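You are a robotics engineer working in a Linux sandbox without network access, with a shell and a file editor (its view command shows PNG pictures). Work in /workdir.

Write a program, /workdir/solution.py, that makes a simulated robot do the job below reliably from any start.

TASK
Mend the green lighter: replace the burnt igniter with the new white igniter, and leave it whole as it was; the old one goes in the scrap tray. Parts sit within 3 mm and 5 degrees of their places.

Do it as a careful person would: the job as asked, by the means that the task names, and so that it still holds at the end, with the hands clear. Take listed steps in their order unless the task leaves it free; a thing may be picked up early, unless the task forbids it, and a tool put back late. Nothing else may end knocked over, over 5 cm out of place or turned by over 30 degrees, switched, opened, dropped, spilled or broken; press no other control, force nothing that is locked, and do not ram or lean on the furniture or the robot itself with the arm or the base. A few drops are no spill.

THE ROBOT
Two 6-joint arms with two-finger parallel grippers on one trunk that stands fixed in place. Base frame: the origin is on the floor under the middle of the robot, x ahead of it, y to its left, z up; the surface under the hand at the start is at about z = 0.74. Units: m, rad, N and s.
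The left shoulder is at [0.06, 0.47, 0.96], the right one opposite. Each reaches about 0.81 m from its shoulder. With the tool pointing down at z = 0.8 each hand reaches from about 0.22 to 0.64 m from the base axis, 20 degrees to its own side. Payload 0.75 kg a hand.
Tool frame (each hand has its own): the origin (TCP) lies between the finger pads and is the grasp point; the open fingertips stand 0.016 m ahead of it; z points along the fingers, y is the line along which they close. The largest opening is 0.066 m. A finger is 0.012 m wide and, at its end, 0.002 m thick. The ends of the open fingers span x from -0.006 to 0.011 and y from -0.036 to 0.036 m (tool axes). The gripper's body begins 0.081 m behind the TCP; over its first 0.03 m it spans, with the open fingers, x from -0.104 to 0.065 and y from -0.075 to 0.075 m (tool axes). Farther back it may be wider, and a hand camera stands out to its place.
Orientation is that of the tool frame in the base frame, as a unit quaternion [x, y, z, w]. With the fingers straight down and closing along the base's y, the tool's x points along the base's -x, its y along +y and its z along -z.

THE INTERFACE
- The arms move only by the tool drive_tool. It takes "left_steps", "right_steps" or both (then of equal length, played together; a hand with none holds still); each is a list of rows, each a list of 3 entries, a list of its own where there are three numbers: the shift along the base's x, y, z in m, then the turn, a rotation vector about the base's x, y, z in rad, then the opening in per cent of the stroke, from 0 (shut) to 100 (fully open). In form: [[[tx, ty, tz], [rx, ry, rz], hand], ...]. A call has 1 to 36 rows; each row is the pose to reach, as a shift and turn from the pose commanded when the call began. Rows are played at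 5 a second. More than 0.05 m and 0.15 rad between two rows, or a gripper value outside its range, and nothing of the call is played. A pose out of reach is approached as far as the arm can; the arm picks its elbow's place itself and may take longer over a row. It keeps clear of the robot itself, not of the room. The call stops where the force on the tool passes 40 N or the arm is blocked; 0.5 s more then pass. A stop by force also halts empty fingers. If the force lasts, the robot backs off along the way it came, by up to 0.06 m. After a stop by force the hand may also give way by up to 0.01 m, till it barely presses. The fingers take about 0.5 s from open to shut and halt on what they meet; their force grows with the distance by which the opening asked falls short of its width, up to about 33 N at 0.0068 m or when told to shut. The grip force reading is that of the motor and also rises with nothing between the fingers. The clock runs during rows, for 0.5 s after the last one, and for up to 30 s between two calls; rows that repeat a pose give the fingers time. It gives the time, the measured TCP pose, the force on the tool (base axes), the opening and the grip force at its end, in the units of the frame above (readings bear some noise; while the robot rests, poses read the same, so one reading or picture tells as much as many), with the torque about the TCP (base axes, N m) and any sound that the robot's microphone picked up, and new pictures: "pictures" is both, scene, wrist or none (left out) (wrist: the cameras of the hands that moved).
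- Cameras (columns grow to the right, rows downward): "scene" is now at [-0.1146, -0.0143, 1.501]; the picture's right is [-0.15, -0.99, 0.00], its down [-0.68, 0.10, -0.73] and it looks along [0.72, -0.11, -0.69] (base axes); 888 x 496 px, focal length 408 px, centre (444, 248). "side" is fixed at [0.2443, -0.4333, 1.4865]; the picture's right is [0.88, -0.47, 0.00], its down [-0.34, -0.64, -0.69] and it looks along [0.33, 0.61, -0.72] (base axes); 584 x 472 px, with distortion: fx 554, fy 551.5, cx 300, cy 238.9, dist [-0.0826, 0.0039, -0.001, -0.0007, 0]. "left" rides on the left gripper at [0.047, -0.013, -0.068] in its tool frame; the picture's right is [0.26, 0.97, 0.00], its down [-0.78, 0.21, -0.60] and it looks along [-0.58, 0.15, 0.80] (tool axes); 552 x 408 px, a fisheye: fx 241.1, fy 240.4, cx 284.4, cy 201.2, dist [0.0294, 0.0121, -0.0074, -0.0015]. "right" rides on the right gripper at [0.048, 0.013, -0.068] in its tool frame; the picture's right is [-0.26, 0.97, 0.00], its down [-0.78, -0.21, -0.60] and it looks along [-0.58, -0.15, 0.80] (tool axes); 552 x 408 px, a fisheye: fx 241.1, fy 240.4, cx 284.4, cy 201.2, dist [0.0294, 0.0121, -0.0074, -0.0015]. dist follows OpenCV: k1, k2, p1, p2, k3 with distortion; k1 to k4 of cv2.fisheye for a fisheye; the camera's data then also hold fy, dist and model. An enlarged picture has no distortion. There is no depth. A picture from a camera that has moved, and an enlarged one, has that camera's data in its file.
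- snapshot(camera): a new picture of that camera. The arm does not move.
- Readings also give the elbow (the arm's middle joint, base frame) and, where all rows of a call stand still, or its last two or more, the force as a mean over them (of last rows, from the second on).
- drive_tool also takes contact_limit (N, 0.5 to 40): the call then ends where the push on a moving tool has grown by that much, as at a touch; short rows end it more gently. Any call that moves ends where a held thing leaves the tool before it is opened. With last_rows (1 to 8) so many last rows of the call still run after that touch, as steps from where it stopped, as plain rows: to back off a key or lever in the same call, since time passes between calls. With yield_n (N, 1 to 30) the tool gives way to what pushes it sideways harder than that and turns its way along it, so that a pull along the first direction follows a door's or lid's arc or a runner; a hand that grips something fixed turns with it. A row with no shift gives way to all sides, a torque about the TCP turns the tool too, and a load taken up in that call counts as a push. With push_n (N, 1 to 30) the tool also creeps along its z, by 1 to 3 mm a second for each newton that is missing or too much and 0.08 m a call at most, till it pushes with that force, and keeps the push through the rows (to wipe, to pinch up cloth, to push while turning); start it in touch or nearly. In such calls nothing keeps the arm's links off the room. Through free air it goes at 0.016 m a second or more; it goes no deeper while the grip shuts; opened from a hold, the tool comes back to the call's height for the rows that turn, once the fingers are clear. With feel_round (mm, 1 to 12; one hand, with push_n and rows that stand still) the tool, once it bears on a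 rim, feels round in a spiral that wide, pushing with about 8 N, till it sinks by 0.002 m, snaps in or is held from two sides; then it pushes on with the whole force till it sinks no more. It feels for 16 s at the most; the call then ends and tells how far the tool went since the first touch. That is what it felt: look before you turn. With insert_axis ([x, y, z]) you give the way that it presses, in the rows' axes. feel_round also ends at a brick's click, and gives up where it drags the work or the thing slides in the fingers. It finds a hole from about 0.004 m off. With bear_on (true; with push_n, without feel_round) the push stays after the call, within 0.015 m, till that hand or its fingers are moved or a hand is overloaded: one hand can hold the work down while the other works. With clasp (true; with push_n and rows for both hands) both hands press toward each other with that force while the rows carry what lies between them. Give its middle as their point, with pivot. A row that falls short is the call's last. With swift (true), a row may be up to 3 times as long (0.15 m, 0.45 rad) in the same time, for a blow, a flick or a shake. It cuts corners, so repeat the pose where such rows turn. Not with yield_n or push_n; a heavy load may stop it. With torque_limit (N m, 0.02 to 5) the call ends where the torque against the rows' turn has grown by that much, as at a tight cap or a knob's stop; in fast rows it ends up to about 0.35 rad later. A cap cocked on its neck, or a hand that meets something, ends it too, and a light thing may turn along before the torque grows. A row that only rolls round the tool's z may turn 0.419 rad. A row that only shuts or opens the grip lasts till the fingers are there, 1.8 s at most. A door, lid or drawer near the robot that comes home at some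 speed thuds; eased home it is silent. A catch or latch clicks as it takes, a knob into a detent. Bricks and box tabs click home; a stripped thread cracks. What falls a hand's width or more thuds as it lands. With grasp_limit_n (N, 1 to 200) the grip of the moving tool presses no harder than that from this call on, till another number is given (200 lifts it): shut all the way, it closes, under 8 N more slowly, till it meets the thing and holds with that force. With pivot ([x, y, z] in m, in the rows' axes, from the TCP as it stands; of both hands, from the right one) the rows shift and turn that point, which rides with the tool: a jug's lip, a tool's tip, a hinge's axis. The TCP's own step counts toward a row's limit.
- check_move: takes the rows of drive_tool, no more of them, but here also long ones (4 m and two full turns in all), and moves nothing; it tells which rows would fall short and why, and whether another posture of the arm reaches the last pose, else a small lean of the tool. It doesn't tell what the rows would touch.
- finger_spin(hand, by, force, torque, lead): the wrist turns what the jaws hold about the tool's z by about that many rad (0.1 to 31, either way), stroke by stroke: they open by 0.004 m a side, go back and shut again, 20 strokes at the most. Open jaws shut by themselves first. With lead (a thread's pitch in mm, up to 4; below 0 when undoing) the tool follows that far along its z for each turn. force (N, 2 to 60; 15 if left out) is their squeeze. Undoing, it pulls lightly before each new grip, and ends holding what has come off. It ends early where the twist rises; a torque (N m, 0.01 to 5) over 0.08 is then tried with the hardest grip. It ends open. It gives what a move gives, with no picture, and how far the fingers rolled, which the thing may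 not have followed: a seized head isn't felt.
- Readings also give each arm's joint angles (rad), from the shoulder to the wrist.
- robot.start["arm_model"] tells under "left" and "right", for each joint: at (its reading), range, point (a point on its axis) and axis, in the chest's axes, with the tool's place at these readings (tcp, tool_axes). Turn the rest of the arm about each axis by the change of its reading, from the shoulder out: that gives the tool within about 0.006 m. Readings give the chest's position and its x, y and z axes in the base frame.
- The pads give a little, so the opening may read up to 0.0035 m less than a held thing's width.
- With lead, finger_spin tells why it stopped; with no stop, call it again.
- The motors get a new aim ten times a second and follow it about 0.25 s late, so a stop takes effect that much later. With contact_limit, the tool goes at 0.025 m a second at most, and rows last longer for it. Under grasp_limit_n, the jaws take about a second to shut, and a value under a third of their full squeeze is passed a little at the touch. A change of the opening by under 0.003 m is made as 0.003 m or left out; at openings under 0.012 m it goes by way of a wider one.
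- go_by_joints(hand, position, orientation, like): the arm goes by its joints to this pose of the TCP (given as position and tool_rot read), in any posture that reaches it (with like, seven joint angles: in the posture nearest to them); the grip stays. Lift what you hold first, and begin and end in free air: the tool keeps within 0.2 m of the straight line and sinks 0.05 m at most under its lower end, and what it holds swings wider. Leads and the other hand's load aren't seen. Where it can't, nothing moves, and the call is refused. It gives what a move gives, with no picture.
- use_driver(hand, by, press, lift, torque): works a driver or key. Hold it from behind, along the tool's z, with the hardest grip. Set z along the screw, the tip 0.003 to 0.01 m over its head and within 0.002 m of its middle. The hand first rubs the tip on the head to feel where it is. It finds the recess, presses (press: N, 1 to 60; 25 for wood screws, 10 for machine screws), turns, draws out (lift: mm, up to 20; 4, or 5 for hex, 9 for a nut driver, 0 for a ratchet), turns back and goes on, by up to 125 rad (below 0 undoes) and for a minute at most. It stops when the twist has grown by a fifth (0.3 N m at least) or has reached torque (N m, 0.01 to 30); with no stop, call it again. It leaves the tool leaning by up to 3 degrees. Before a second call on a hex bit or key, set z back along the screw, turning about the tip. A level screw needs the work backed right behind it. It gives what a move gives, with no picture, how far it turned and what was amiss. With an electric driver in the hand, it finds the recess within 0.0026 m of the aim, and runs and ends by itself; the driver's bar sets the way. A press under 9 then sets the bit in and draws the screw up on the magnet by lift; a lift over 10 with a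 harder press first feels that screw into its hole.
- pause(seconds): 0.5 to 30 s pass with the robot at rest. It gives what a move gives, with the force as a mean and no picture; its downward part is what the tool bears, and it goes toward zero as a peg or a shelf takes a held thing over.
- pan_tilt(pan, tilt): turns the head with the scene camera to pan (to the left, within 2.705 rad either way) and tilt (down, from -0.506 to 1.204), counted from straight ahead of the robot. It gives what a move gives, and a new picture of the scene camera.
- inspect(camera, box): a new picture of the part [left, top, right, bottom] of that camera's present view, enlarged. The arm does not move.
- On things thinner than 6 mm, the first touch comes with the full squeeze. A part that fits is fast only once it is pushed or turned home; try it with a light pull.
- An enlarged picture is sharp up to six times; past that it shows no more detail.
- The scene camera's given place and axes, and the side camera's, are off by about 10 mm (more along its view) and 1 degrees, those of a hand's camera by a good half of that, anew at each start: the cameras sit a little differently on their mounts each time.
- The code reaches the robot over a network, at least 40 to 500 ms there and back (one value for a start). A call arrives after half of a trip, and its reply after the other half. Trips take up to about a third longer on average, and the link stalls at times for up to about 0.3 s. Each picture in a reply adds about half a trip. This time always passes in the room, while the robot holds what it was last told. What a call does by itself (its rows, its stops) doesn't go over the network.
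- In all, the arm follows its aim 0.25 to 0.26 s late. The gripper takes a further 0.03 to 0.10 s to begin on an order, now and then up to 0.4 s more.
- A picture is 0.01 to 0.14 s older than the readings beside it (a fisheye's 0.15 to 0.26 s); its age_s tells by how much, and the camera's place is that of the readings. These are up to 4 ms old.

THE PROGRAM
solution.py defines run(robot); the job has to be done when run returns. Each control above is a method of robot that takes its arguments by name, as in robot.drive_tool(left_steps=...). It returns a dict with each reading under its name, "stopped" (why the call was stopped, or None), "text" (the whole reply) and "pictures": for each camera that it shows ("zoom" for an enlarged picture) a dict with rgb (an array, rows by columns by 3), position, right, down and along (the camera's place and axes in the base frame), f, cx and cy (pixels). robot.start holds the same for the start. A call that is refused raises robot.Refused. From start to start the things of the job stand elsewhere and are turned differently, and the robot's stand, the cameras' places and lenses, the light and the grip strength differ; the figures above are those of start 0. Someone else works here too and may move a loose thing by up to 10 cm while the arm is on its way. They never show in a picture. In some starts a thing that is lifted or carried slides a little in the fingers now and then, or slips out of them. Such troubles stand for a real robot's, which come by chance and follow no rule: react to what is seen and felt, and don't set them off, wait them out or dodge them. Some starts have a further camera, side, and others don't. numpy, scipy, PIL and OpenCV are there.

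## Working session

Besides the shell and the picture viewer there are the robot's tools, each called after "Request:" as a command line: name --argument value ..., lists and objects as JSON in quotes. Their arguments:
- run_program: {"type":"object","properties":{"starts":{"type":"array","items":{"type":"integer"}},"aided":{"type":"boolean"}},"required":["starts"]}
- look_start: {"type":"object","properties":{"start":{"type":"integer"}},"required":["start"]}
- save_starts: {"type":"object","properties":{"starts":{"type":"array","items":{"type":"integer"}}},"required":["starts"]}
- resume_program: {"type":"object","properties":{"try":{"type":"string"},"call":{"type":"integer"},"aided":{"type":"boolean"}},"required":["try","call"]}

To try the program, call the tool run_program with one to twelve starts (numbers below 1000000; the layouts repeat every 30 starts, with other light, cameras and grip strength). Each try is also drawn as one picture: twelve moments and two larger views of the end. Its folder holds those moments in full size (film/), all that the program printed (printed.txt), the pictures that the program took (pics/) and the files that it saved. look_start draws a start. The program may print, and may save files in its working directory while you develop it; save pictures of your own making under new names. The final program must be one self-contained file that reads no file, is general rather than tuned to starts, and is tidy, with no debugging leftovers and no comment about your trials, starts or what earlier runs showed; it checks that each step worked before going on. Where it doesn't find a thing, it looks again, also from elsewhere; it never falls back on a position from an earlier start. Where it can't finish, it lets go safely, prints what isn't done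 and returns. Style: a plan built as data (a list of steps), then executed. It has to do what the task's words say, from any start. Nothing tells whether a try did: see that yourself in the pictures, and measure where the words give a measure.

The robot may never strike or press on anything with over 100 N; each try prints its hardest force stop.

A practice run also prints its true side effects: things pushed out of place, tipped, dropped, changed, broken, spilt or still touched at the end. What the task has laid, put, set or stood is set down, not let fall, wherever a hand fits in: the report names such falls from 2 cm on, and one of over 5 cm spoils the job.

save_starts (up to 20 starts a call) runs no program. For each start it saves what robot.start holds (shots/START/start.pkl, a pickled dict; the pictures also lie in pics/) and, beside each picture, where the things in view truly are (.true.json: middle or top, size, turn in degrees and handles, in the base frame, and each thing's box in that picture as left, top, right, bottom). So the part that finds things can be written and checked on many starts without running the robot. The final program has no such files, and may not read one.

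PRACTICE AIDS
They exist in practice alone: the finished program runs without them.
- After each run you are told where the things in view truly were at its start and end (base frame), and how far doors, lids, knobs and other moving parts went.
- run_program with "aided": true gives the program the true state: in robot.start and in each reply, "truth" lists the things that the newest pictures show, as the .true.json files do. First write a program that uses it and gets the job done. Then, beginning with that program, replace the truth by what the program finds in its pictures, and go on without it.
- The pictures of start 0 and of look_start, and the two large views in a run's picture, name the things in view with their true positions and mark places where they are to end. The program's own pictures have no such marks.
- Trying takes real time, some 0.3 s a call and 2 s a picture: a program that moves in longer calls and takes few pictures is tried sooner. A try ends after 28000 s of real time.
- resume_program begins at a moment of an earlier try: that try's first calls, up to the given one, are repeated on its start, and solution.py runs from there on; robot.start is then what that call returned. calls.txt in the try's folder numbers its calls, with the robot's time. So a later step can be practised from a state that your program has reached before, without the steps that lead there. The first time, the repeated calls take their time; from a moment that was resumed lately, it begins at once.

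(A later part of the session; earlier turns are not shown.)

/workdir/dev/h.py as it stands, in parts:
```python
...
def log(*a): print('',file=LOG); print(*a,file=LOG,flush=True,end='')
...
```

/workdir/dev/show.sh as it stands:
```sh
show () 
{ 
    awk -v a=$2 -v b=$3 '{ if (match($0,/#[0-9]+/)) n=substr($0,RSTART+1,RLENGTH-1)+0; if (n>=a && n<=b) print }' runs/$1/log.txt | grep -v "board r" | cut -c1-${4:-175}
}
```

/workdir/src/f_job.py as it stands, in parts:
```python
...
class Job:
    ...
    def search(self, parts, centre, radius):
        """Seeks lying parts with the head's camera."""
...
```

```bash
cd /workdir; . dev/show.sh; show 113_start160 255 350 210; grep TRUTH runs/113_start160/log.txt | tail -4 | cut -c1-400
```

```text
    fit[129] #255 R trigger(held) r4 ok 1.00 n116 chi0 d[-0.1 -0.3 0.5 -0.9 -0.1 -0.1] tipd[0.0 0.0 0.0] [363.6 -36.4 745.9][-0.5 -0.6 -1.8]
    fit[130] #255 R lighter r4 ok 0.99 n113 chi0 d[0.2 0.4 -0.2 -0.0 0.0 -0.1] tipd[-0.0 0.1 0.2] [362.0 -37.5 740.0][0.0 0.0 -1.5]
   SEAT [1.4 1.4 5.9] [1.5 1.3 6.1][-0.5 -0.6 -0.2]
   TRUTH white ign [369 22 755] y-92 t0 | red trigg [366 -16 759] y-92 t1 | green cas [372 207 746] y-90 t0 | nose coll [346 -163 752] y-4 t90 | scrap tra [485 -135 762] y-90 t0 | green lig [361 -42 749] y-92 t
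  #256 t278 R n2 tip[367.4 -5.2 768.3] F[1 1 -6] w29.6  e[-15 -25 -1 64 -21 -72] miss [0.8 -0.3 1.4 0.0 0.0 -0.3] touch
  #257 t279 R n2 tip[366.0 -5.1 774.6] F[0 -1 -6] w29.6  e[-9 -29 2 62 -24 -66] miss [-0.6 -0.1 -0.3 -0.1 0.2 0.1] touch
  #258 t280 R n2 tip[366.9 -3.8 796.0] F[2 2 -7] w29.6  e[-10 -27 -4 56 -12 -55] miss [0.2 1.2 0.3 0.4 -0.3 0.2] 
  #259 t281 R n2 tip[365.1 -6.5 795.2] F[7 10 -6] w29.6  e[-14 -28 9 53 -12 -54] miss [-0.1 -0.2 -0.8 0.2 0.1 0.1] 
    fit[132] #260 R trigger(held) r4 ok 1.00 n116 chi0 d[0.2 0.3 -0.3 0.8 -0.3 -0.0] tipd[0.0 0.0 0.0] [362.1 -37.3 777.8][1.0 -0.2 -1.5]
    fit[133] #260 R lighter r4 ok 0.99 n122 chi0 d[0.0 0.3 -0.0 0.0 -0.0 0.1] tipd[-0.0 -0.1 0.0] [362.0 -37.4 740.0][0.0 0.0 -1.4]
  #261 t283 R n3 tip[364.7 -7.7 772.6] F[-6 -8 3] w29.6  e[-9 18 -8 59 -17 -64] miss [-0.6 -1.5 -1.3 -0.3 0.0 -0.1] 
    fit[135] #262 R trigger(held) r4 ok 1.00 n116 chi0 d[0.1 0.0 0.0 0.1 -0.2 0.0] tipd[0.0 0.0 0.0] [361.6 -38.9 755.9][-0.2 -0.2 -1.5]
    fit[136] #262 R lighter r4 ok 0.99 n107 chi0 d[0.3 0.2 0.2 -0.0 0.0 -0.1] tipd[-0.0 -0.0 -0.2] [362.4 -37.1 740.0][0.0 0.0 -1.5]
  #263 t284 R n2 tip[364.9 -7.5 763.7] F[-8 -8 3] w29.6  e[-15 19 -12 63 -13 -64] miss [-0.3 -1.6 -1.1 -0.2 -0.0 -0.1] 
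  #264 t285 R n2 tip[366.8 -5.1 769.4] F[-1 0 -6] w29.6  e[-14 -33 5 62 -22 -67] miss [1.5 0.7 -0.4 -0.1 0.2 -0.3] 
  #265 t286 R n2 tip[363.3 -7.1 765.1] F[3 2 3] w29.6  e[-8 21 3 56 -20 -58] miss [-1.9 -1.2 0.4 0.0 0.3 0.1] 
  #266 t287 R n2 tip[365.0 -4.8 770.9] F[-1 -1 -5] w29.6  e[-11 -28 0 65 -22 -67] miss [-0.2 1.0 1.2 -0.2 -0.1 0.1] 
  #267 t288 R n2 tip[363.6 -6.2 764.1] F[1 2 3] w29.6  e[-17 20 3 62 -15 -71] miss [-1.7 -0.4 -0.7 -0.0 0.1 -0.2] 
  #268 t289 R n2 tip[365.2 -5.6 771.3] F[0 1 -6] w29.6  e[-15 -25 -4 59 -21 -64] miss [-0.0 0.3 1.6 0.1 0.1 0.1] 
  #269 t290 R n2 tip[365.2 -6.8 764.7] F[2 2 3] w29.6  e[-15 21 5 63 -19 -67] miss [-0.0 -1.0 -0.1 -0.1 -0.0 -0.0] 
  #270 t291 R n2 tip[364.4 -5.3 771.0] F[3 3 -5] w29.6  e[-11 -22 -9 61 -15 -69] miss [-0.8 0.6 1.3 0.1 -0.1 -0.1] 
  #271 t292 R n2 tip[366.4 -5.6 764.9] F[-3 -4 4] w29.6  e[-15 21 -9 57 -12 -58] miss [1.1 0.3 0.1 0.3 -0.3 0.2] 
  #272 t293 R n2 tip[366.1 -6.0 771.4] F[1 2 -6] w29.6  e[-8 -21 -9 56 -14 -57] miss [0.9 -0.2 1.6 0.2 -0.2 0.1] 
  #273 t294 R n3 tip[365.6 -4.7 758.0] F[-6 -8 6] w29.6  e[-9 27 -9 57 -14 -61] miss [0.4 1.2 2.8 0.4 -0.2 -0.0] touch
    fit[138] #274 R trigger(held) r4 ok 1.00 n116 chi0 d[0.0 -0.3 0.2 -0.9 -0.2 0.1] tipd[0.0 0.0 0.0] [362.7 -36.1 741.3][-0.6 -0.4 -1.5]
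    fit[139] #274 R lighter r4 ok 0.99 n109 chi0 d[-0.2 0.2 -0.1 -0.0 0.0 -0.0] tipd[0.0 0.0 0.1] [362.0 -36.8 740.0][0.0 0.0 -1.5]
   SEAT [0.5 0.9 1.1] [0.6 0.7 1.3][-0.5 -0.4 0.1]
   TRUTH white ign [369 25 756] y-92 t7 | red trigg [365 -16 754] y-92 t1 | green cas [372 207 746] y-90 t0 | nose coll [346 -163 752] y-4 t90 | scrap tra [485 -135 762] y-90 t0 | green lig [361 -42 749] y-92 t
  #275 t296 R n5 tip[365.9 -4.8 756.1] F[0 -2 3] w40.7  e[-9 23 -9 57 -11 -63]
  #276 t297 R n2 tip[365.7 -4.3 767.1] F[-1 -2 -5] w40.7  e[-10 -28 -4 58 -19 -60] miss [-0.2 0.5 -1.0 -0.1 0.1 0.1] touch
  #277 t299 R n3 tip[365.4 -4.0 791.9] F[0 0 -6] w40.7  e[-9 -29 2 52 -19 -55] miss [-0.5 0.8 -1.1 0.0 0.2 0.2] 
    fit[141] #278 R lighter r4 ok 0.99 n154 chi0 d[0.0 0.1 0.1 0.0 0.0 0.1] tipd[-0.0 -0.0 -0.1] [362.0 -36.7 740.0][0.0 0.0 -1.4]
    fit[142] #278 R trigger r4 ok 1.00 n152 chi1 d[0.3 0.8 0.3 -0.0 -0.0 -0.1] tipd[-0.0 -0.2 -0.2] [362.3 -36.1 740.1][0.0 0.0 -1.7]
   TRUTH white ign [369 25 756] y-92 t7 | red trigg [365 -16 753] y-92 t0 | green cas [372 207 746] y-90 t0 | nose coll [346 -163 752] y-4 t90 | scrap tra [485 -135 762] y-90 t0 | green lig [361 -42 749] y-92 t
   off [0.2 0.7 0.1][0.0 -0.0 -0.3]
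=== 9 close the cover (call 278)
  #279 t302 R n14 tip[336.2 -293.7 913.5] F[9 4 -2] w40.7  e[-21 2 17 32 -8 -54] miss [6.2 6.3 13.5 1.6 -2.5 -0.3] 
  #280 t305 L n13 tip[362.2 70.4 828.2] F[-6 8 2] w65.7  e[-5 8 -16 30 3 -28] miss [-1.5 7.9 -14.2 1.7 0.8 -0.3] 
    seek lighter 0.94 [362.3 -36.8 740.0][0.0 0.0 -1.2]
    fit[144] #281 L lighter r4 ok 0.99 n183 chi0 d[-0.3 -1.0 -0.3 0.1 0.1 -0.7] tipd[-0.2 0.2 0.2] [361.9 -37.7 740.0][0.0 0.0 -1.9]
  #282 t308 L n9 tip[374.3 252.9 847.9] F[8 -3 -3] w65.7  e[-10 -14 3 33 1 -38] miss [3.8 -1.4 7.9 -0.5 -1.0 0.2] 
    seek cover 0.98 [371.8 155.0 727.0][0.0 0.0 1.2]
    fit[146] #283 L cover r4 ok 0.99 n183 chi1 d[-1.0 0.6 -0.6 0.0 -0.1 -1.0] tipd[0.1 -0.3 0.6] [370.7 155.3 727.0][-0.0 -0.0 0.2]
  #284 t310 L n5 tip[369.8 179.9 789.8] F[-6 5 2] w65.7  e[-5 12 -7 51 -10 -51] miss [-2.6 2.6 -5.7 0.9 0.9 -0.0] 
    fit[147] #285 L cover r4 NO 0.16 n29 chi3 d[-0.0 0.0 0.0 -0.0 -0.0 0.0] tipd[0.0 0.0 0.0] 
    fit[148] #285 L cover r11 NO 0.23 n42 chi2 d[-0.0 0.0 0.0 -0.0 -0.0 0.0] tipd[0.0 0.0 0.0] 
    fit[149] #285 L cover r24 ok 1.00 n184 chi59 d[-6.3 68.9 -0.5 -0.2 -0.0 -0.4] tipd[0.2 -1.1 0.5] [364.5 223.2 727.0][-0.0 -0.0 -0.2]
  #286 t312 L n4 tip[368.1 245.2 776.5] F[8 -4 -4] w65.7  e[-12 -8 -3 51 1 -62] miss [1.9 0.1 5.0 -0.1 -0.9 0.5] 
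    fit[151] #287 L cover r4 NO 0.52 n96 chi12 d[0.0 0.0 0.0 0.0 -0.0 0.0] tipd[0.0 0.0 0.0] 
    fit[152] #287 L cover r11 ok 1.00 n184 chi16 d[-1.9 17.5 -0.1 0.1 -0.1 -0.3] tipd[0.2 -0.6 0.0] [362.6 240.0 727.0][-0.0 -0.0 -0.3]
  #288 t314 L n3 tip[363.6 263.9 755.4] F[3 -2 4] w65.7  e[-8 21 -3 42 1 -53] miss [-1.0 1.1 -3.1 -0.0 0.4 0.2] 
  #289 t314 L n2 tip[364.4 263.8 748.1] F[-6 3 4] w65.7  e[-2 18 -10 56 -4 -62] miss [-0.2 1.0 -1.4 0.2 0.3 -0.2] 
  #290 t316 L n2 tip[365.1 262.7 745.3] F[2 -2 3] w65.7  e[-3 19 -2 42 2 -43] miss [0.5 -0.1 -0.2 -0.1 -0.4 -0.4] 
    fit[154] #291 L cover r4 ok 0.99 n183 chi1 d[-0.1 -0.4 -0.2 0.1 -0.0 -0.0] tipd[0.1 0.1 0.2] [362.6 240.4 727.0][-0.0 -0.0 -0.4]
  #292 t318 L n5 tip[365.2 262.9 745.2] F[4 0 8] w49.8  e[-2 19 -4 35 4 -41]
    fit[156] #293 L cover(held) r4 ok 0.99 n165 chi1 d[0.7 0.1 -0.3 0.2 0.3 0.5] tipd[0.0 0.0 0.0] [363.5 240.6 726.7][0.1 0.3 0.1]
  #294 t319 L n2 tip[366.4 261.4 751.7] F[8 -2 -6] w49.8  e[-6 -11 -6 40 7 -43] miss [1.3 -1.5 2.6 -0.1 -0.5 -0.1] touch
  #295 t320 L n2 tip[367.6 262.9 759.1] F[3 -2 -7] w49.8  e[-9 -13 -6 46 10 -47] miss [2.5 0.1 1.9 0.1 -0.6 0.1] touch
  #296 t321 L n3 tip[366.3 262.6 793.8] F[0 0 -6] w49.8  e[-8 -8 -15 40 5 -45] miss [1.2 -0.3 3.3 -0.2 -0.5 0.2] 
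  #297 t323 L n5 tip[384.2 178.0 786.8] F[-7 5 4] w49.8  e[-5 16 -17 36 9 -37] miss [-2.4 0.3 -5.8 0.3 0.4 -0.2] 
  #298 t324 L n5 tip[405.7 93.3 787.2] F[-7 6 2] w49.8  e[-2 4 -10 28 -2 -28] miss [-1.2 0.6 -4.3 0.1 0.8 -0.3] 
  #299 t326 L n5 tip[426.2 7.8 789.4] F[-10 10 1] w49.8  e[-2 1 -7 27 -9 -28] miss [-1.0 0.0 -1.0 0.1 0.4 -0.1] 
    fit[158] #300 L cover(held) r4 ok 0.89 n148 chi0 d[-0.0 0.1 -0.0 -0.1 0.2 -0.1] tipd[0.0 0.0 0.0] [423.7 -14.4 770.9][0.0 0.6 -2.0]
    fit[159] #300 L lighter r4 ok 0.99 n76 chi1 d[1.0 -1.2 1.8 -0.1 -0.1 0.4] tipd[-0.5 0.6 -1.7] [362.4 -37.9 740.0][0.0 0.0 -1.6]
  #301 t328 L n4 tip[364.9 -16.4 790.7] F[8 -11 -4] w49.4  e[-3 -41 13 33 -20 -29] miss [0.3 -0.6 0.2 0.2 -0.1 -0.4] 
  #302 t328 L n2 tip[365.1 -15.6 777.7] F[-3 3 2] w49.4  e[-8 -4 11 37 -17 -40] miss [0.5 0.1 -0.8 0.1 0.1 0.3] 
    fit[161] #303 L cover(held) r4 NO 0.18 n30 chi1 d[0.0 0.0 0.0 -0.0 0.0 0.0] tipd[0.0 0.0 0.0] 
    fit[162] #303 L cover(held) r11 ok 0.73 n121 chi49 d[0.4 0.2 2.9 -2.8 -0.6 -1.4] tipd[0.0 0.0 0.0] [363.3 -37.6 762.1][-2.7 -0.5 -2.6]
  #304 t330 L n2 tip[363.7 -18.6 768.5] F[-6 9 1] w49.4  e[-4 -3 2 34 -15 -32] miss [-0.1 -1.2 0.8 -0.1 -0.0 -0.1] 
  #305 t331 L n2 tip[365.2 -17.3 771.7] F[8 -10 -6] w49.4  e[-8 -45 16 37 -14 -34] miss [1.3 0.1 -1.0 0.1 -0.1 0.1] 
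  #306 t332 L n2 tip[362.5 -17.0 768.1] F[-1 2 3] w49.4  e[-5 2 2 36 -9 -38] miss [-1.3 0.4 0.4 -0.2 -0.1 0.2] 
  #307 t333 L n2 tip[363.6 -16.0 772.3] F[-1 1 -6] w49.4  e[-6 -41 -1 32 -19 -29] miss [-0.3 1.4 -0.4 0.2 0.3 -0.1] 
  #308 t334 L n2 tip[363.3 -18.0 768.5] F[-7 10 2] w49.4  e[-4 -3 2 39 -24 -41] miss [-0.6 -0.6 0.8 0.1 0.1 -0.1] 
  #309 t335 L n2 tip[364.9 -19.4 761.2] F[0 0 7] w49.4  e[-10 7 15 44 -23 -47] miss [1.1 -2.0 6.0 -0.3 -0.4 0.1] touch
    fit[164] #310 L cover(held) r4 ok 0.99 n165 chi9 d[-1.2 0.2 -2.0 2.4 0.2 -0.8] tipd[0.0 0.0 0.0] [362.4 -40.5 742.6][2.2 -0.1 -2.3]
   SEAT [0.5 -2.7 4.7] [-0.3 -1.8 2.2][2.2 -0.0 -0.7]
   TRUTH white ign [369 25 756] y-92 t7 | red trigg [364 -16 753] y-92 t0 | green cas [363 12 764] y-93 t2 | nose coll [346 -163 752] y-4 t90 | scrap tra [485 -135 762] y-90 t0 | green lig [360 -42 749] y-92 t0
  #311 t336 L n2 tip[365.1 -18.1 762.5] F[8 -10 -5] w49.4  e[-9 -43 10 34 -7 -35] miss [0.5 1.2 -2.4 0.1 -0.0 0.3] touch
  #312 t337 L n2 tip[364.4 -18.7 771.1] F[1 -2 -6] w49.4  e[-4 -45 0 38 -16 -36] miss [-0.2 0.6 -1.8 0.3 0.0 -0.0] touch
  #313 t338 L n2 tip[364.4 -19.4 789.4] F[0 0 -6] w49.4  e[-5 -43 -2 38 -12 -39] miss [-0.2 -0.1 -1.2 0.1 -0.1 0.2] 
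  #314 t340 L n4 tip[427.6 7.9 792.3] F[-11 9 1] w49.4  e[-6 5 -9 37 -15 -34] miss [0.2 1.5 2.5 -0.1 -0.1 -0.2] 
    fit[166] #315 L cover(held) r4 ok 0.89 n148 chi0 d[-0.1 -0.1 -0.2 0.2 0.0 -0.1] tipd[0.0 0.0 0.0] [425.0 -14.0 774.3][0.1 -0.0 -1.9]
    fit[167] #315 L lighter r4 ok 0.99 n73 chi1 d[-0.4 0.1 0.5 -0.0 -0.0 -0.3] tipd[0.2 0.1 -0.5] [362.1 -38.4 740.1][0.0 0.0 -1.9]
  #316 t341 L n4 tip[363.4 -16.1 788.3] F[9 -10 -5] w49.4  e[-2 -37 4 34 -18 -27] miss [-1.0 0.4 -1.7 0.2 0.0 -0.2] 
  #317 t342 L n2 tip[364.7 -16.2 777.3] F[-2 2 3] w49.4  e[-7 2 1 40 -14 -38] miss [0.3 0.3 -0.7 0.0 -0.1 0.3] 
    fit[169] #318 L cover(held) r4 ok 0.99 n165 chi0 d[-0.0 -0.0 -0.2 0.1 0.1 -0.0] tipd[0.0 0.0 0.0] [362.2 -38.2 759.1][0.2 0.0 -1.7]
  #319 t343 L n2 tip[365.4 -16.2 769.8] F[1 0 3] w49.4  e[-7 2 8 48 -19 -50] miss [1.0 0.3 0.6 0.2 -0.0 0.4] 
  #320 t344 L n2 tip[365.5 -17.3 759.8] F[2 -1 5] w49.4  e[-7 8 7 48 -16 -54] miss [1.2 -0.8 3.1 -0.2 -0.2 0.5] touch
    fit[171] #321 L cover(held) r4 ok 0.99 n165 chi0 d[-0.0 0.1 -0.1 0.2 0.0 -0.0] tipd[0.0 0.0 0.0] [363.2 -39.3 741.6][0.1 -0.1 -1.5]
   SEAT [0.7 -0.7 1.5] [1.3 -0.7 1.4][0.1 -0.1 0.4]
   TRUTH white ign [370 25 756] y-93 t7 | red trigg [365 -16 753] y-92 t0 | green cas [364 14 761] y-92 t0 | nose coll [346 -163 752] y-4 t90 | scrap tra [485 -135 762] y-90 t0 | green lig [361 -41 749] y-93 t0
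  #322 t346 L n5 tip[363.7 -16.0 755.6] F[2 -3 3] w66.1  e[-7 3 0 38 -11 -41]
  #323 t347 L n2 tip[363.9 -16.1 768.5] F[4 -4 -5] w66.1  e[-7 -35 -1 40 -13 -42] miss [0.2 -0.1 0.9 -0.1 0.1 0.3] touch
  #324 t348 L n2 tip[364.8 -15.7 794.2] F[-1 0 -6] w66.1  e[-7 -35 -4 47 -15 -49] miss [1.1 0.3 1.2 0.1 -0.0 0.5] 
  #325 t350 L n6 tip[357.0 19.2 790.6] F[-8 11 2] w16.0  e[-2 -1 0 18 -22 -8] miss [-4.8 -2.4 -0.5 -0.5 1.4 -1.5] 
    fit[173] #326 L lighter r4 ok 0.99 n128 chi3 d[1.1 -0.2 2.0 0.1 -0.1 0.2] tipd[-0.5 -0.0 -2.1] [362.2 -38.8 740.1][0.0 0.0 -1.8]
  #327 t352 L n2 tip[362.7 20.6 773.4] F[1 -3 4] w16.0  e[-7 -1 10 15 -22 -5] miss [-0.6 -0.7 -0.7 -0.2 0.1 -0.2] 
  #328 t352 L n2 tip[363.0 22.6 767.6] F[-1 2 3] w16.0  e[-7 -4 10 18 -27 -9] miss [-0.4 1.3 -1.5 0.4 0.1 0.1] 
  #329 t354 L n2 tip[363.3 21.7 765.3] F[-1 1 3] w16.0  e[-7 -4 10 22 -27 -17] miss [-0.1 0.5 -0.8 0.2 0.0 0.2] touch
  #330 t354 L n2 tip[363.5 21.0 765.0] F[1 -2 10] w16.0  e[-5 8 13 20 -23 -15]
  #331 t356 L n2 tip[363.5 21.0 764.9] F[-4 8 11] w16.0  e[-4 13 15 20 -23 -15]
  #332 t357 L n2 tip[363.4 20.9 764.7] F[0 3 14] w16.0  e[-5 21 10 19 -16 -15]
  #333 t358 L n2 tip[363.2 20.9 764.7] F[2 -4 16] w16.0  e[-4 26 13 18 -17 -15]
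  #334 t359 L n2 tip[363.2 20.9 764.6] F[-1 4 17] w16.0  e[-4 31 14 18 -17 -16]
  #335 t360 L n2 tip[363.0 21.3 764.6] F[-4 7 18] w16.0  e[-4 37 16 18 -19 -16]
  #336 t361 L n2 tip[363.0 21.2 763.9] F[4 -5 24] w16.0  e[-4 41 17 18 -17 -15]
  #337 t362 L n2 tip[363.0 21.2 763.8] F[5 -5 25] w16.0  e[-5 46 18 19 -17 -15]
  #338 t363 L n2 tip[363.0 21.3 763.7] F[-1 3 25] w16.0  e[-5 52 18 19 -16 -15]
  #339 t364 L n2 tip[363.1 21.2 763.4] F[6 -9 31] w16.0 heard: snap e[-5 57 19 20 -14 -15]
  #340 t365 L n3 tip[362.7 21.9 765.4] F[5 -6 2] w16.0 heard: pop e[-4 -18 5 18 -22 -16]
  #341 t367 L n5 tip[362.9 21.7 765.3] F[5 -7 2] w16.0  e[-4 -17 3 18 -18 -15]
  #342 t368 L n2 tip[362.8 22.2 775.3] F[1 0 -5] w16.0  e[-5 -43 -5 22 -16 -17] miss [-0.1 0.5 -2.0 0.1 -0.2 -0.0] touch
  #343 t369 L n2 tip[361.9 21.3 791.0] F[1 -3 -4] w16.0  e[-8 -41 -8 18 -11 -15] miss [-1.0 -0.4 -2.0 -0.2 0.0 0.1] 
   TRUTH white ign [370 23 756] y-93 t7 | red trigg [365 -16 753] y-92 t0 | green cas [363 15 761] y-92 t0 | nose coll [346 -163 752] y-4 t90 | scrap tra [485 -135 762] y-90 t0 | green lig [361 -41 749] y-92 t0
   force 22
=== 10 push the collar home (call 343)
  #344 t372 L n15 tip[334.9 340.0 909.8] F[8 -2 -1] w16.0  e[-17 -8 13 36 -5 -45] miss [4.9 -0.0 9.8 0.5 -2.2 0.9] 
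  #345 t376 R n13 tip[365.1 -18.7 832.9] F[-8 -10 1] w65.7  e[-6 16 -4 43 -16 -44] miss [-0.5 -9.2 -20.2 -2.3 1.2 0.3] 
    seek lighter 0.97 [362.2 -36.9 740.0][0.0 0.0 -1.2]
    fit[176] #346 R lighter r4 ok 0.99 n165 chi1 d[0.2 0.0 1.4 0.2 0.0 -0.4] tipd[0.3 -0.5 -1.4] [362.8 -37.7 740.0][0.0 0.0 -1.7]
  #347 t378 R n9 tip[350.9 -192.6 853.9] F[8 6 -2] w65.7  e[-24 -2 16 66 -15 -81] miss [2.0 3.5 10.9 0.3 -1.3 -0.4] 
    seek collar 0.90 [351.3 -158.7 740.0][0.0 0.0 -2.4]
    fit[178] #348 R collar r4 ok 0.93 n80 chi0 d[-0.4 0.1 -0.2 0.0 -0.0 -0.0] tipd[0.1 0.0 0.2] [350.8 -158.6 740.0][0.0 -0.0 -2.4]
  #349 t381 R n6 tip[331.7 -296.0 904.0] F[8 4 -3] w65.7  e[-22 6 13 33 -7 -53] miss [1.7 4.0 4.0 1.4 -1.0 0.2] 
  #350 t384 L n13 tip[362.6 69.7 837.9] F[-7 6 -1] w65.7  e[-3 10 -12 30 -7 -29] miss [-2.2 7.8 -15.2 1.4 1.3 -0.0] 
   TRUTH white ign [370 23 756] y-93 t7 | red trigg [365 -16 753] y-92 t0 | green cas [363 15 761] y-92 t0 | nose coll [346 -163 752] y-4 t90 | scrap tra [485 -135 762] y-90 t0 | green lig [361 -41 749] y-92 t0 | gas tank [360 68 752] y-92 t0 | burnt ign [484 -134 761] y-90 t0 |
   TRUTH white ign [374 25 755] y-93 t0 | red trigg [368 -13 753] y-93 t0 | green cas [368 17 762] y-94 t2 | nose coll [355 -68 753] y-20 t90 | scrap tra [485 -135 762] y-90 t0 | green lig [364 -38 749] y-94 t0 | gas tank [360 68 752] y-92 t0 | burnt ign [484 -134 761] y-90 t0 |
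   TRUTH white ign [580 207 766] y-89 t0 | red trigg [576 169 764] y-89 t0 | green cas [574 199 773] y-90 t2 | nose coll [566 113 764] y-17 t90 | scrap tra [485 -135 762] y-90 t0 | green lig [573 143 760] y-90 t0 | gas tank [360 68 752] y-92 t0 | burnt ign [484 -134 761] y-90 t0 |
   TRUTH white ign [580 207 766] y-89 t0 | red trigg [576 169 764] y-89 t0 | green cas [574 199 773] y-90 t2 | nose coll [566 113 764] y-17 t90 | scrap tra [485 -135 762] y-90 t0 | green lig [573 143 760] y-90 t0 | gas tank [360 68 752] y-92 t0 | burnt ign [484 -134 761] y-90 t0 |
```

View /workdir/runs/113_start160/film.png

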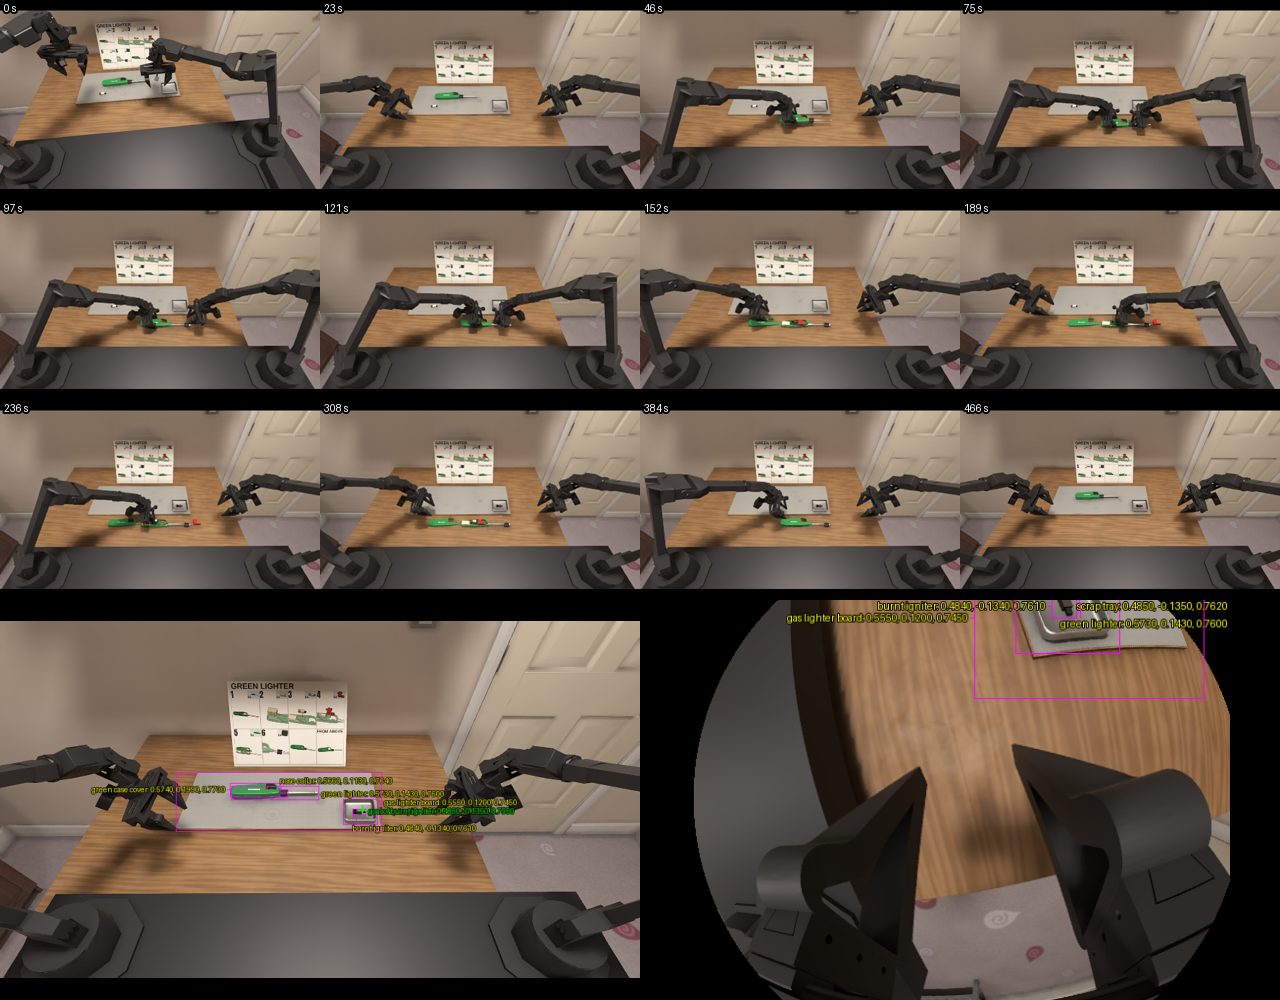

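```bash
cd /workdir; python3 - <<'E'
import glob,re
for f in sorted(glob.glob('runs/*/log.txt')):
    step=None; ev=[]; tilts=[]
    for l in open(f):
        m=re.match(r'=== (\d+)',l)
        if m: step=int(m.group(1))
        if step is not None and step>=9 and 'heard' in l:
            ev.append('%d:%s'%(step,re.search(r'heard: ([a-z ,;]+?)( e\[|$| miss)',l).group(1) if re.search(r'heard: ([a-z ,;]+?)( e\[|$| miss)',l) else l[-60:]))
        if step in (7,8,9) and 'TRUTH' in l:
            m=re.search(r'white ign \[(\S+) (\S+) (\S+)\] y(\S+) t(\S+)',l)
            if m and step>=8: tilts.append(int(m.group(5)))
    if any('pop' in e for e in ev) or (tilts and max(tilts)>=2): print(f,ev,tilts)
E
ls runs/*/log.txt | wc -l; grep -l "=== 9" runs/*/log.txt | wc -l
```

```text
runs/043_start1/log.txt ['9:snap'] [0, 0, 2, 0]
runs/063_start16/log.txt ['9:snap', '10:pop', '10:snap', '10:snap'] [0, 0, 0, 1, 0]
runs/065_start30/log.txt ['9:snap', '10:pop', '10:snap', '10:snap'] [0, 0, 0, 0]
runs/068_start36/log.txt ['9:snap', '10:snap'] [45, 7, 7, 7, 0]
runs/069_start38/log.txt [] [0, 4, 0]
runs/070_start38/log.txt ['9:snap', '10:snap'] [41, 0, 0, 1, 0]
runs/076_start64/log.txt ['9:snap', '10:snap'] [3, 0, 0, 0]
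runs/077_start69/log.txt ['9:snap', '10:snap'] [0, 0, 0, 0, 5, 5, 0, 1, 0]
runs/082_start71/log.txt ['9:snap', '10:pop', '10:snap', '10:snap'] [0, 0, 1, 0]
runs/084_start97/log.txt ['9:snap', '10:pop', '10:snap', '10:snap'] [0, 0, 1, 0]
runs/089_start96/log.txt [] [6, 5]
runs/113_start139/log.txt ['9:snap', '10:snap'] [2, 0, 0, 1, 0]
runs/113_start160/log.txt ['9:snap', '9:pop', '10:snap'] [0, 7, 7, 7, 7, 7]
runs/113_start161/log.txt ['9:snap', '10:pop', '10:snap', '10:snap'] [0, 0, 0, 0]
runs/113_start163/log.txt ['9:snap', '10:snap'] [7, 7, 1, 0]
179
88
```

```bash
cd /workdir; . dev/show.sh; show 113_start160 196 255 210; cat dev/ov.py
```

```text
  #196 t220 L n2 tip[484.7 289.4 772.1] F[-6 1 4] w21.7  e[-10 14 -19 26 9 -33] miss [1.2 0.5 0.0 0.2 -0.3 0.5] 
  #197 t221 L n2 tip[485.2 289.2 763.8] F[-4 1 3] w21.7  e[-8 15 -18 23 9 -28] miss [1.7 0.3 0.8 -0.0 -0.4 0.2] 
  #198 t222 L n2 tip[483.0 289.4 758.4] F[-7 2 3] w21.7  e[-4 13 -18 27 5 -32] miss [-0.6 0.5 -0.6 0.1 0.2 0.0] 
    fit[94] #199 L new igniter r4 ok 0.94 n99 chi0 d[-0.1 0.4 -0.3 0.0 -0.0 0.7] tipd[0.2 -0.2 0.3] [483.6 289.2 751.0][-0.0 -0.0 0.4]
  #200 t224 L n5 tip[483.3 288.3 758.5] F[-3 2 3] w10.6  e[-4 12 -18 22 6 -27]
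    fit[96] #201 L new igniter(held) r4 ok 0.84 n54 chi1 d[-0.5 -0.5 0.4 0.5 0.2 -0.3] tipd[0.0 0.0 0.0] [483.1 288.5 751.3][0.5 0.2 0.1]
  #202 t225 L n2 tip[484.9 288.5 764.4] F[2 0 -5] w10.6  e[-4 -23 -14 28 7 -32] miss [1.6 0.2 1.9 0.1 -0.2 0.0] touch
  #203 t226 L n2 tip[483.7 288.4 771.3] F[7 -2 -5] w10.6  e[-5 -26 -2 28 5 -23] miss [0.4 0.1 0.8 0.2 -0.1 -0.5] touch
  #204 t227 L n2 tip[483.0 288.3 792.9] F[10 -1 -5] w10.6  e[-6 -22 -5 27 12 -24] miss [-0.3 0.0 0.7 0.2 -0.3 -0.3] 
  #205 t229 L n5 tip[445.9 200.3 794.0] F[6 -3 -4] w10.6  e[-3 -26 4 36 -5 -30] miss [1.3 0.0 1.3 0.1 0.1 -0.2] 
  #206 t230 L n5 tip[403.7 111.0 789.9] F[-7 6 2] w10.6  e[-9 5 -3 44 -13 -47] miss [-2.5 -1.2 -2.6 0.6 0.7 -0.0] 
  #207 t232 L n5 tip[367.5 26.8 792.0] F[-6 8 2] w10.6  e[-6 10 -12 47 -14 -46] miss [-0.3 2.7 -0.2 0.3 0.1 -0.1] 
    seek lighter 0.75 [360.3 -39.1 740.0][0.0 0.0 -1.2]
    fit[99] #208 L lighter r4 ok 0.99 n110 chi2 d[0.3 -0.7 1.8 -0.1 0.0 -0.4] tipd[0.5 0.5 -1.7] [361.1 -39.2 740.0][0.0 0.0 -1.6]
  #209 t234 L n2 tip[369.0 24.0 791.3] F[-7 8 2] w10.6  e[-5 7 -9 45 -15 -42] miss [0.0 0.1 -0.9 -0.1 0.2 0.0] 
    fit[100] #210 L new igniter(held) r4 ok 0.97 n64 chi3 d[0.0 0.0 -1.6 -0.5 0.2 -0.6] tipd[0.0 0.0 0.0] [368.9 24.2 782.5][-0.6 0.4 -2.2]
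    fit[101] #210 L lighter r4 ok 0.99 n106 chi0 d[-0.2 0.1 0.1 -0.0 0.0 0.0] tipd[-0.0 0.0 -0.1] [360.9 -39.1 740.0][0.0 0.0 -1.6]
  #211 t235 L n2 tip[369.6 23.9 773.5] F[1 -2 3] w10.6  e[-4 9 3 40 -15 -41] miss [0.7 -0.0 0.7 -0.2 0.1 0.1] 
    fit[103] #212 L new igniter(held) r4 ok 0.97 n64 chi0 d[0.1 0.0 0.1 -0.3 0.0 -0.2] tipd[0.0 0.0 0.0] [369.5 24.1 764.9][-0.4 0.1 -1.7]
    fit[104] #212 L lighter r4 ok 0.99 n105 chi0 d[0.0 -0.3 0.1 -0.0 0.0 -0.1] tipd[-0.0 0.0 -0.1] [361.0 -39.3 740.0][0.0 0.0 -1.7]
  #213 t236 L n2 tip[368.9 24.2 763.4] F[-6 7 3] w10.6  e[-4 8 -11 40 -15 -41] miss [-0.1 0.5 -0.3 -0.0 0.1 0.1] 
  #214 t237 L n2 tip[369.5 23.7 757.1] F[-6 7 5] w10.6  e[-3 10 -9 44 -17 -44] miss [0.6 -0.0 0.9 -0.0 -0.1 -0.1] touch
    fit[106] #215 L new igniter(held) r4 ok 0.97 n64 chi0 d[0.3 -0.6 1.5 -1.5 0.0 0.2] tipd[0.0 0.0 0.0] [369.8 23.4 750.0][-1.5 -0.0 -1.6]
    fit[107] #215 L lighter r4 ok 0.94 n98 chi0 d[0.4 -0.2 -0.1 0.0 0.0 -0.0] tipd[-0.0 -0.0 0.1] [361.4 -39.6 740.0][0.0 0.0 -1.7]
   SEAT [0.5 -0.2 1.0] [0.5 -0.4 1.0][-1.5 -0.1 0.0]
   TRUTH white ign [369 21 755] y-92 t0 | red trigg [368 -224 747] y-91 t0 | green cas [372 207 746] y-90 t0 | nose coll [346 -163 752] y-4 t90 | scrap tra [485 -135 762] y-90 t0 | green lig [360 -43 749] y-92 
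  #216 t239 L n5 tip[370.6 23.0 756.6] F[-3 4 3] w21.7  e[-3 8 -8 43 -9 -41]
  #217 t240 L n2 tip[371.8 21.8 768.4] F[3 -2 -6] w21.7  e[-3 -32 -8 37 -2 -37] miss [1.3 -1.1 -0.2 -0.3 -0.3 0.1] touch
  #218 t241 L n2 tip[370.1 23.0 791.5] F[-1 0 -6] w21.7  e[-4 -33 -10 40 -9 -40] miss [-0.4 0.0 -1.5 0.1 0.0 -0.1] 
    fit[109] #219 L lighter r4 ok 0.99 n135 chi1 d[0.3 0.5 0.3 -0.0 0.0 0.1] tipd[-0.1 0.0 -0.3] [361.5 -39.0 740.0][0.0 0.0 -1.6]
    fit[110] #219 L new igniter r4 ok 0.99 n104 chi0 d[0.4 0.3 -0.0 -0.0 -0.0 0.2] tipd[-0.0 -0.0 -0.0] [369.6 24.0 749.0][0.0 -0.0 -1.5]
   TRUTH white ign [369 21 755] y-92 t0 | red trigg [368 -224 747] y-91 t0 | green cas [372 207 746] y-90 t0 | nose coll [346 -163 752] y-4 t90 | scrap tra [485 -135 762] y-90 t0 | green lig [360 -43 749] y-92 
   off [0.3 -0.2 -0.0][-0.0 -0.0 0.2]
=== 8 fit the trigger (call 219)
  #220 t245 L n15 tip[335.8 334.7 909.0] F[8 -3 -2] w21.7  e[-16 -11 7 19 5 -38] miss [5.8 -5.3 9.0 -1.1 -2.3 0.3] 
  #221 t247 R n5 tip[367.1 -257.1 837.3] F[-8 -3 2] w66.1  e[-12 30 -7 44 -7 -59] miss [-3.7 -2.7 -7.7 -0.7 1.0 -0.1] 
    seek trigger 0.83 [368.3 -243.1 734.0][0.0 0.0 0.0]
    fit[112] #222 R trigger r4 ok 1.00 n152 chi2 d[-0.4 -0.2 2.1 0.0 0.1 -0.2] tipd[0.3 0.5 -2.0] [368.4 -242.9 734.0][0.0 0.0 -0.2]
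  #223 t249 R n4 tip[369.9 -216.1 799.8] F[-6 -5 3] w41.0  e[-9 35 -13 61 -6 -67] miss [-1.1 -4.2 -0.7 -0.6 -0.0 0.0] 
    fit[113] #224 R trigger r4 ok 1.00 n152 chi0 d[0.4 0.8 0.2 0.0 -0.0 0.2] tipd[-0.1 -0.1 -0.2] [368.7 -242.2 734.0][0.0 0.0 -0.0]
  #225 t250 R n2 tip[370.6 -214.2 776.3] F[-5 -4 4] w41.0  e[-10 36 -14 63 -2 -73] miss [-0.1 -1.2 -0.3 -0.2 -0.1 -0.3] 
    fit[115] #226 R trigger r4 ok 1.00 n152 chi0 d[-0.2 -0.3 -0.3 0.0 -0.0 -0.1] tipd[-0.0 0.0 0.3] [368.0 -244.2 734.1][0.0 -0.0 -0.3]
  #227 t251 R n2 tip[371.5 -213.0 764.0] F[-4 -2 5] w41.0  e[-12 37 -12 67 0 -79] miss [0.8 0.4 0.5 -0.1 -0.2 -0.1] 
  #228 t252 R n2 tip[372.6 -212.3 756.5] F[-1 1 4] w41.0  e[-18 40 -12 62 4 -80] miss [2.0 1.1 1.9 0.1 -0.4 -0.4] 
  #229 t253 R n2 tip[371.8 -213.4 750.9] F[-2 -1 4] w41.0  e[-18 39 -12 63 6 -82] miss [1.2 0.1 0.3 -0.0 -0.2 -0.3] 
    fit[117] #230 R trigger r4 ok 1.00 n152 chi1 d[0.1 -0.2 -0.5 -0.0 -0.0 0.0] tipd[-0.0 0.1 0.5] [368.1 -244.6 734.1][0.0 -0.0 -0.2]
  #231 t255 R n5 tip[372.4 -212.9 751.7] F[2 2 4] w29.6  e[-16 39 -15 47 9 -61]
    fit[119] #232 R trigger(held) r4 ok 1.00 n117 chi3 d[1.8 0.4 0.0 0.2 0.3 0.1] tipd[0.0 0.0 0.0] [369.8 -244.1 734.1][0.2 0.3 -0.0]
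  #233 t256 R n2 tip[375.0 -212.4 758.5] F[2 2 -6] w29.6  e[-15 0 -13 59 6 -69] miss [2.6 0.4 2.8 0.1 -0.7 0.2] touch
  #234 t257 R n2 tip[372.4 -213.8 765.1] F[8 4 -7] w29.6  e[-10 0 1 65 4 -78] miss [-0.0 -1.0 1.4 -0.1 -0.2 0.1] touch
  #235 t259 R n3 tip[372.6 -211.8 799.4] F[-1 0 -6] w29.6  e[-11 1 -15 48 4 -61] miss [0.2 1.0 2.8 0.4 -0.4 0.2] 
  #236 t260 R n4 tip[366.5 -145.8 791.8] F[-7 -6 2] w29.6  e[-11 29 -14 52 -6 -58] miss [-3.6 -2.0 -6.6 -0.7 0.9 0.6] 
  #237 t262 R n4 tip[368.7 -76.0 795.2] F[-7 -8 2] w29.6  e[-8 19 0 61 -16 -67] miss [1.2 -0.1 -2.3 -0.4 0.5 0.0] 
  #238 t263 R n4 tip[362.7 -7.8 795.8] F[-7 -10 2] w29.6  e[-11 19 -4 61 -18 -64] miss [-2.2 0.1 -0.8 -0.2 0.1 0.4] 
    seek lighter 0.82 [361.9 -39.1 740.0][0.0 0.0 -1.2]
    fit[122] #239 R lighter r4 ok 0.99 n119 chi0 d[-0.1 1.7 0.2 0.1 -0.0 -0.1] tipd[0.1 -0.5 -0.2] [361.9 -37.9 740.0][0.0 0.0 -1.3]
  #240 t264 R n2 tip[365.6 -7.5 796.8] F[-5 -8 2] w29.6  e[-15 18 -1 64 -23 -65] miss [0.5 -0.7 0.2 -0.0 0.1 0.2] 
    fit[123] #241 R trigger(held) r4 ok 1.00 n116 chi1 d[0.2 0.2 -0.0 0.7 -0.3 -0.0] tipd[0.0 0.0 0.0] [362.7 -38.5 779.2][0.7 -0.2 -1.2]
    fit[124] #241 R lighter r4 ok 0.99 n123 chi0 d[-0.3 -0.3 0.1 0.0 0.0 -0.1] tipd[0.0 -0.0 -0.1] [361.6 -38.3 740.0][0.0 0.0 -1.4]
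  #242 t266 R n2 tip[363.6 -6.8 773.5] F[-7 -9 3] w29.6  e[-9 14 4 62 -32 -68] miss [-1.3 0.3 -0.7 -0.2 0.6 0.1] 
    fit[126] #243 R trigger(held) r4 ok 1.00 n116 chi0 d[0.1 0.0 0.1 0.2 -0.1 0.0] tipd[0.0 0.0 0.0] [360.4 -38.0 756.6][-0.0 0.5 -1.3]
    fit[127] #243 R lighter r4 ok 0.99 n109 chi0 d[0.3 0.2 -0.1 -0.0 0.0 -0.0] tipd[-0.0 0.0 0.1] [362.0 -38.0 740.0][0.0 0.0 -1.5]
  #244 t267 R n2 tip[363.8 -7.8 764.8] F[2 2 3] w29.6  e[-10 20 9 61 -23 -67] miss [-1.2 -0.9 -0.1 -0.0 0.1 -0.1] 
  #245 t268 R n2 tip[365.9 -6.6 769.8] F[0 -1 -5] w29.6  e[-10 -27 1 65 -21 -67] miss [1.0 0.2 -0.2 -0.1 -0.3 -0.0] 
  #246 t269 R n2 tip[364.4 -9.2 763.6] F[0 1 3] w29.6  e[-14 19 7 65 -23 -66] miss [-0.5 -2.4 -1.3 -0.2 0.1 0.1] 
  #247 t270 R n2 tip[366.4 -6.9 769.6] F[0 -1 -6] w29.6  e[-7 -28 -2 62 -18 -64] miss [1.5 -0.1 -0.3 0.1 -0.2 -0.2] 
  #248 t271 R n2 tip[366.2 -5.3 768.7] F[-1 -2 3] w29.6  e[-7 23 -2 61 -22 -59] miss [1.3 1.5 3.7 0.5 -0.4 0.3] 
  #249 t272 R n2 tip[365.3 -5.8 769.4] F[3 3 -6] w29.6  e[-9 -29 3 62 -22 -68] miss [0.3 1.0 -0.5 -0.0 0.1 -0.2] 
  #250 t273 R n2 tip[364.8 -5.5 765.5] F[2 3 3] w29.6  e[-16 16 17 63 -27 -73] miss [-0.1 1.3 0.5 0.1 0.2 -0.2] 
  #251 t274 R n2 tip[364.9 -6.7 769.2] F[5 7 -5] w29.6  e[-16 -29 14 62 -20 -66] miss [-0.0 0.1 -0.8 -0.1 -0.1 0.0] 
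  #252 t275 R n2 tip[363.4 -7.2 764.0] F[0 1 3] w29.6  e[-17 18 8 60 -21 -62] miss [-1.5 -0.4 -0.9 0.0 0.0 0.2] 
  #253 t276 R n2 tip[365.7 -7.4 769.3] F[-2 -1 -5] w29.6  e[-16 -27 -3 68 -15 -71] miss [0.8 -0.6 -0.6 -0.1 -0.3 -0.2] 
  #254 t277 R n2 tip[366.7 -5.0 762.7] F[-6 -9 9] w29.6  e[-17 31 -1 73 -23 -80] miss [1.8 1.8 7.2 0.4 -0.5 -0.2] touch
    fit[129] #255 R trigger(held) r4 ok 1.00 n116 chi0 d[-0.1 -0.3 0.5 -0.9 -0.1 -0.1] tipd[0.0 0.0 0.0] [363.6 -36.4 745.9][-0.5 -0.6 -1.8]
    fit[130] #255 R lighter r4 ok 0.99 n113 chi0 d[0.2 0.4 -0.2 -0.0 0.0 -0.1] tipd[-0.0 0.1 0.2] [362.0 -37.5 740.0][0.0 0.0 -1.5]
   SEAT [1.4 1.4 5.9] [1.5 1.3 6.1][-0.5 -0.6 -0.2]
   TRUTH white ign [369 22 755] y-92 t0 | red trigg [366 -16 759] y-92 t1 | green cas [372 207 746] y-90 t0 | nose coll [346 -163 752] y-4 t90 | scrap tra [485 -135 762] y-90 t0 | green lig [361 -42 749] y-92 t
"""python3 dev/ov.py run cols scale fit-idx...   (overlay of logged fits -> /tmp/m.png)"""
import sys,glob,json,pickle
for f in sorted(glob.glob('/workdir/src/[a-f]_*.py')): exec(open(f).read())
np.set_printoptions(precision=4, suppress=True, linewidth=170)
def load(run):
    dd=glob.glob('/workdir/runs/%s*'%run)[0]; L=pickle.load(open(dd+'/looks.pkl','rb')); J=[(f,json.load(open(f))) for f in sorted(glob.glob(dd+'/pics/*[t].json'))]; k=0
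    for l in L:
        for j in range(k,len(J)):
            if J[j][0].endswith(l['hand']+'.json') and np.allclose(J[j][1]['position'],l['position'],atol=1e-6): l['file']=J[j][0].replace('.json','.png'); l['data']=J[j][1]; k=j; break
    return L
def pic(l):
    p=Picture(dict(l['data'],rgb=cv2.imread(l['file'])[:,:,::-1])); p.pose=Pose(*l['cam']); p.clear=np.unpackbits(l['clear'])[:p.clear.size].reshape(p.clear.shape); return p
def shape(l): return [Edges(*e) for e in l['shape']]
def draw(p,sets,s=2,crop=True):
    im=cv2.resize(p.rgb.astype(np.uint8),None,fx=s,fy=s,interpolation=cv2.INTER_CUBIC); U=[]
    for shape,pose in sets:
        for e in shape:
            X,sl,off,f=p.measure(e,pose,2); U+=list(p.project(X))
            for u,o,ff in zip(p.project(X),off,f): cv2.circle(im,tuple(np.round(((u+0.5)*s-0.5)*8).astype(int).tolist()),8,(255,255,0) if ff and abs(o)<1 else (255,0,255),-1,cv2.LINE_AA,3)
    if crop and U:
        a=(np.maximum(np.min(U,0)-40,0)*s).astype(int); b=((np.max(U,0)+40)*s).astype(int); im=im[a[1]:b[1],a[0]:b[0]]
    return np.ascontiguousarray(im)
def top(p,pose,x0,x1,y0,y1,z,res):
    X,Y=np.meshgrid(np.arange(x1,x0,-res),np.arange(y1,y0,-res),indexing='ij')
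    uv=p.project(pose(np.stack([X,Y,np.full_like(X,z,dtype=float)],-1)*MM)).astype(np.float32)
    im=cv2.remap(p.rgb,uv[...,0],uv[...,1],cv2.INTER_CUBIC).clip(0,255).astype(np.uint8)
    for y in range(int(np.ceil(y0/10))*10,int(y1)+1,10): c=int((y1-y)/res); cv2.line(im,(c,0),(c,10),(255,255,0),1); cv2.putText(im,str(y),(c+2,22),0,0.4,(255,255,0),1)
    for x in range(int(np.ceil(x0/5))*5,int(x1)+1,5): r=int((x1-x)/res); cv2.line(im,(0,r),(10,r),(255,255,0),1); cv2.putText(im,str(x),(12,r+4),0,0.4,(255,255,0),1)
    return im
def sheet(ims,cols,out='/tmp/m.png'):
    h=max(i.shape[0] for i in ims); w=max(i.shape[1] for i in ims); ims=[np.pad(i,((0,h-i.shape[0]),(0,w-i.shape[1]),(0,0))) for i in ims]
    while len(ims)%cols: ims.append(ims[0]*0)
    cv2.imwrite(out,np.vstack([np.hstack(ims[i:i+cols]) for i in range(0,len(ims),cols)])[:,:,::-1])
if __name__=='__main__' and len(sys.argv)>4:
    L=load(sys.argv[1]); ims=[]
    for i in sys.argv[4:]:
        l=L[int(i.rstrip('f'))]; im=draw(pic(l),[(shape(l),Pose(*l['pose']))],float(sys.argv[3]),not i.endswith('f')); cv2.putText(im,i,(4,14),0,0.5,(0,255,255),1); ims.append(im)
    sheet(ims,int(sys.argv[2]))
```

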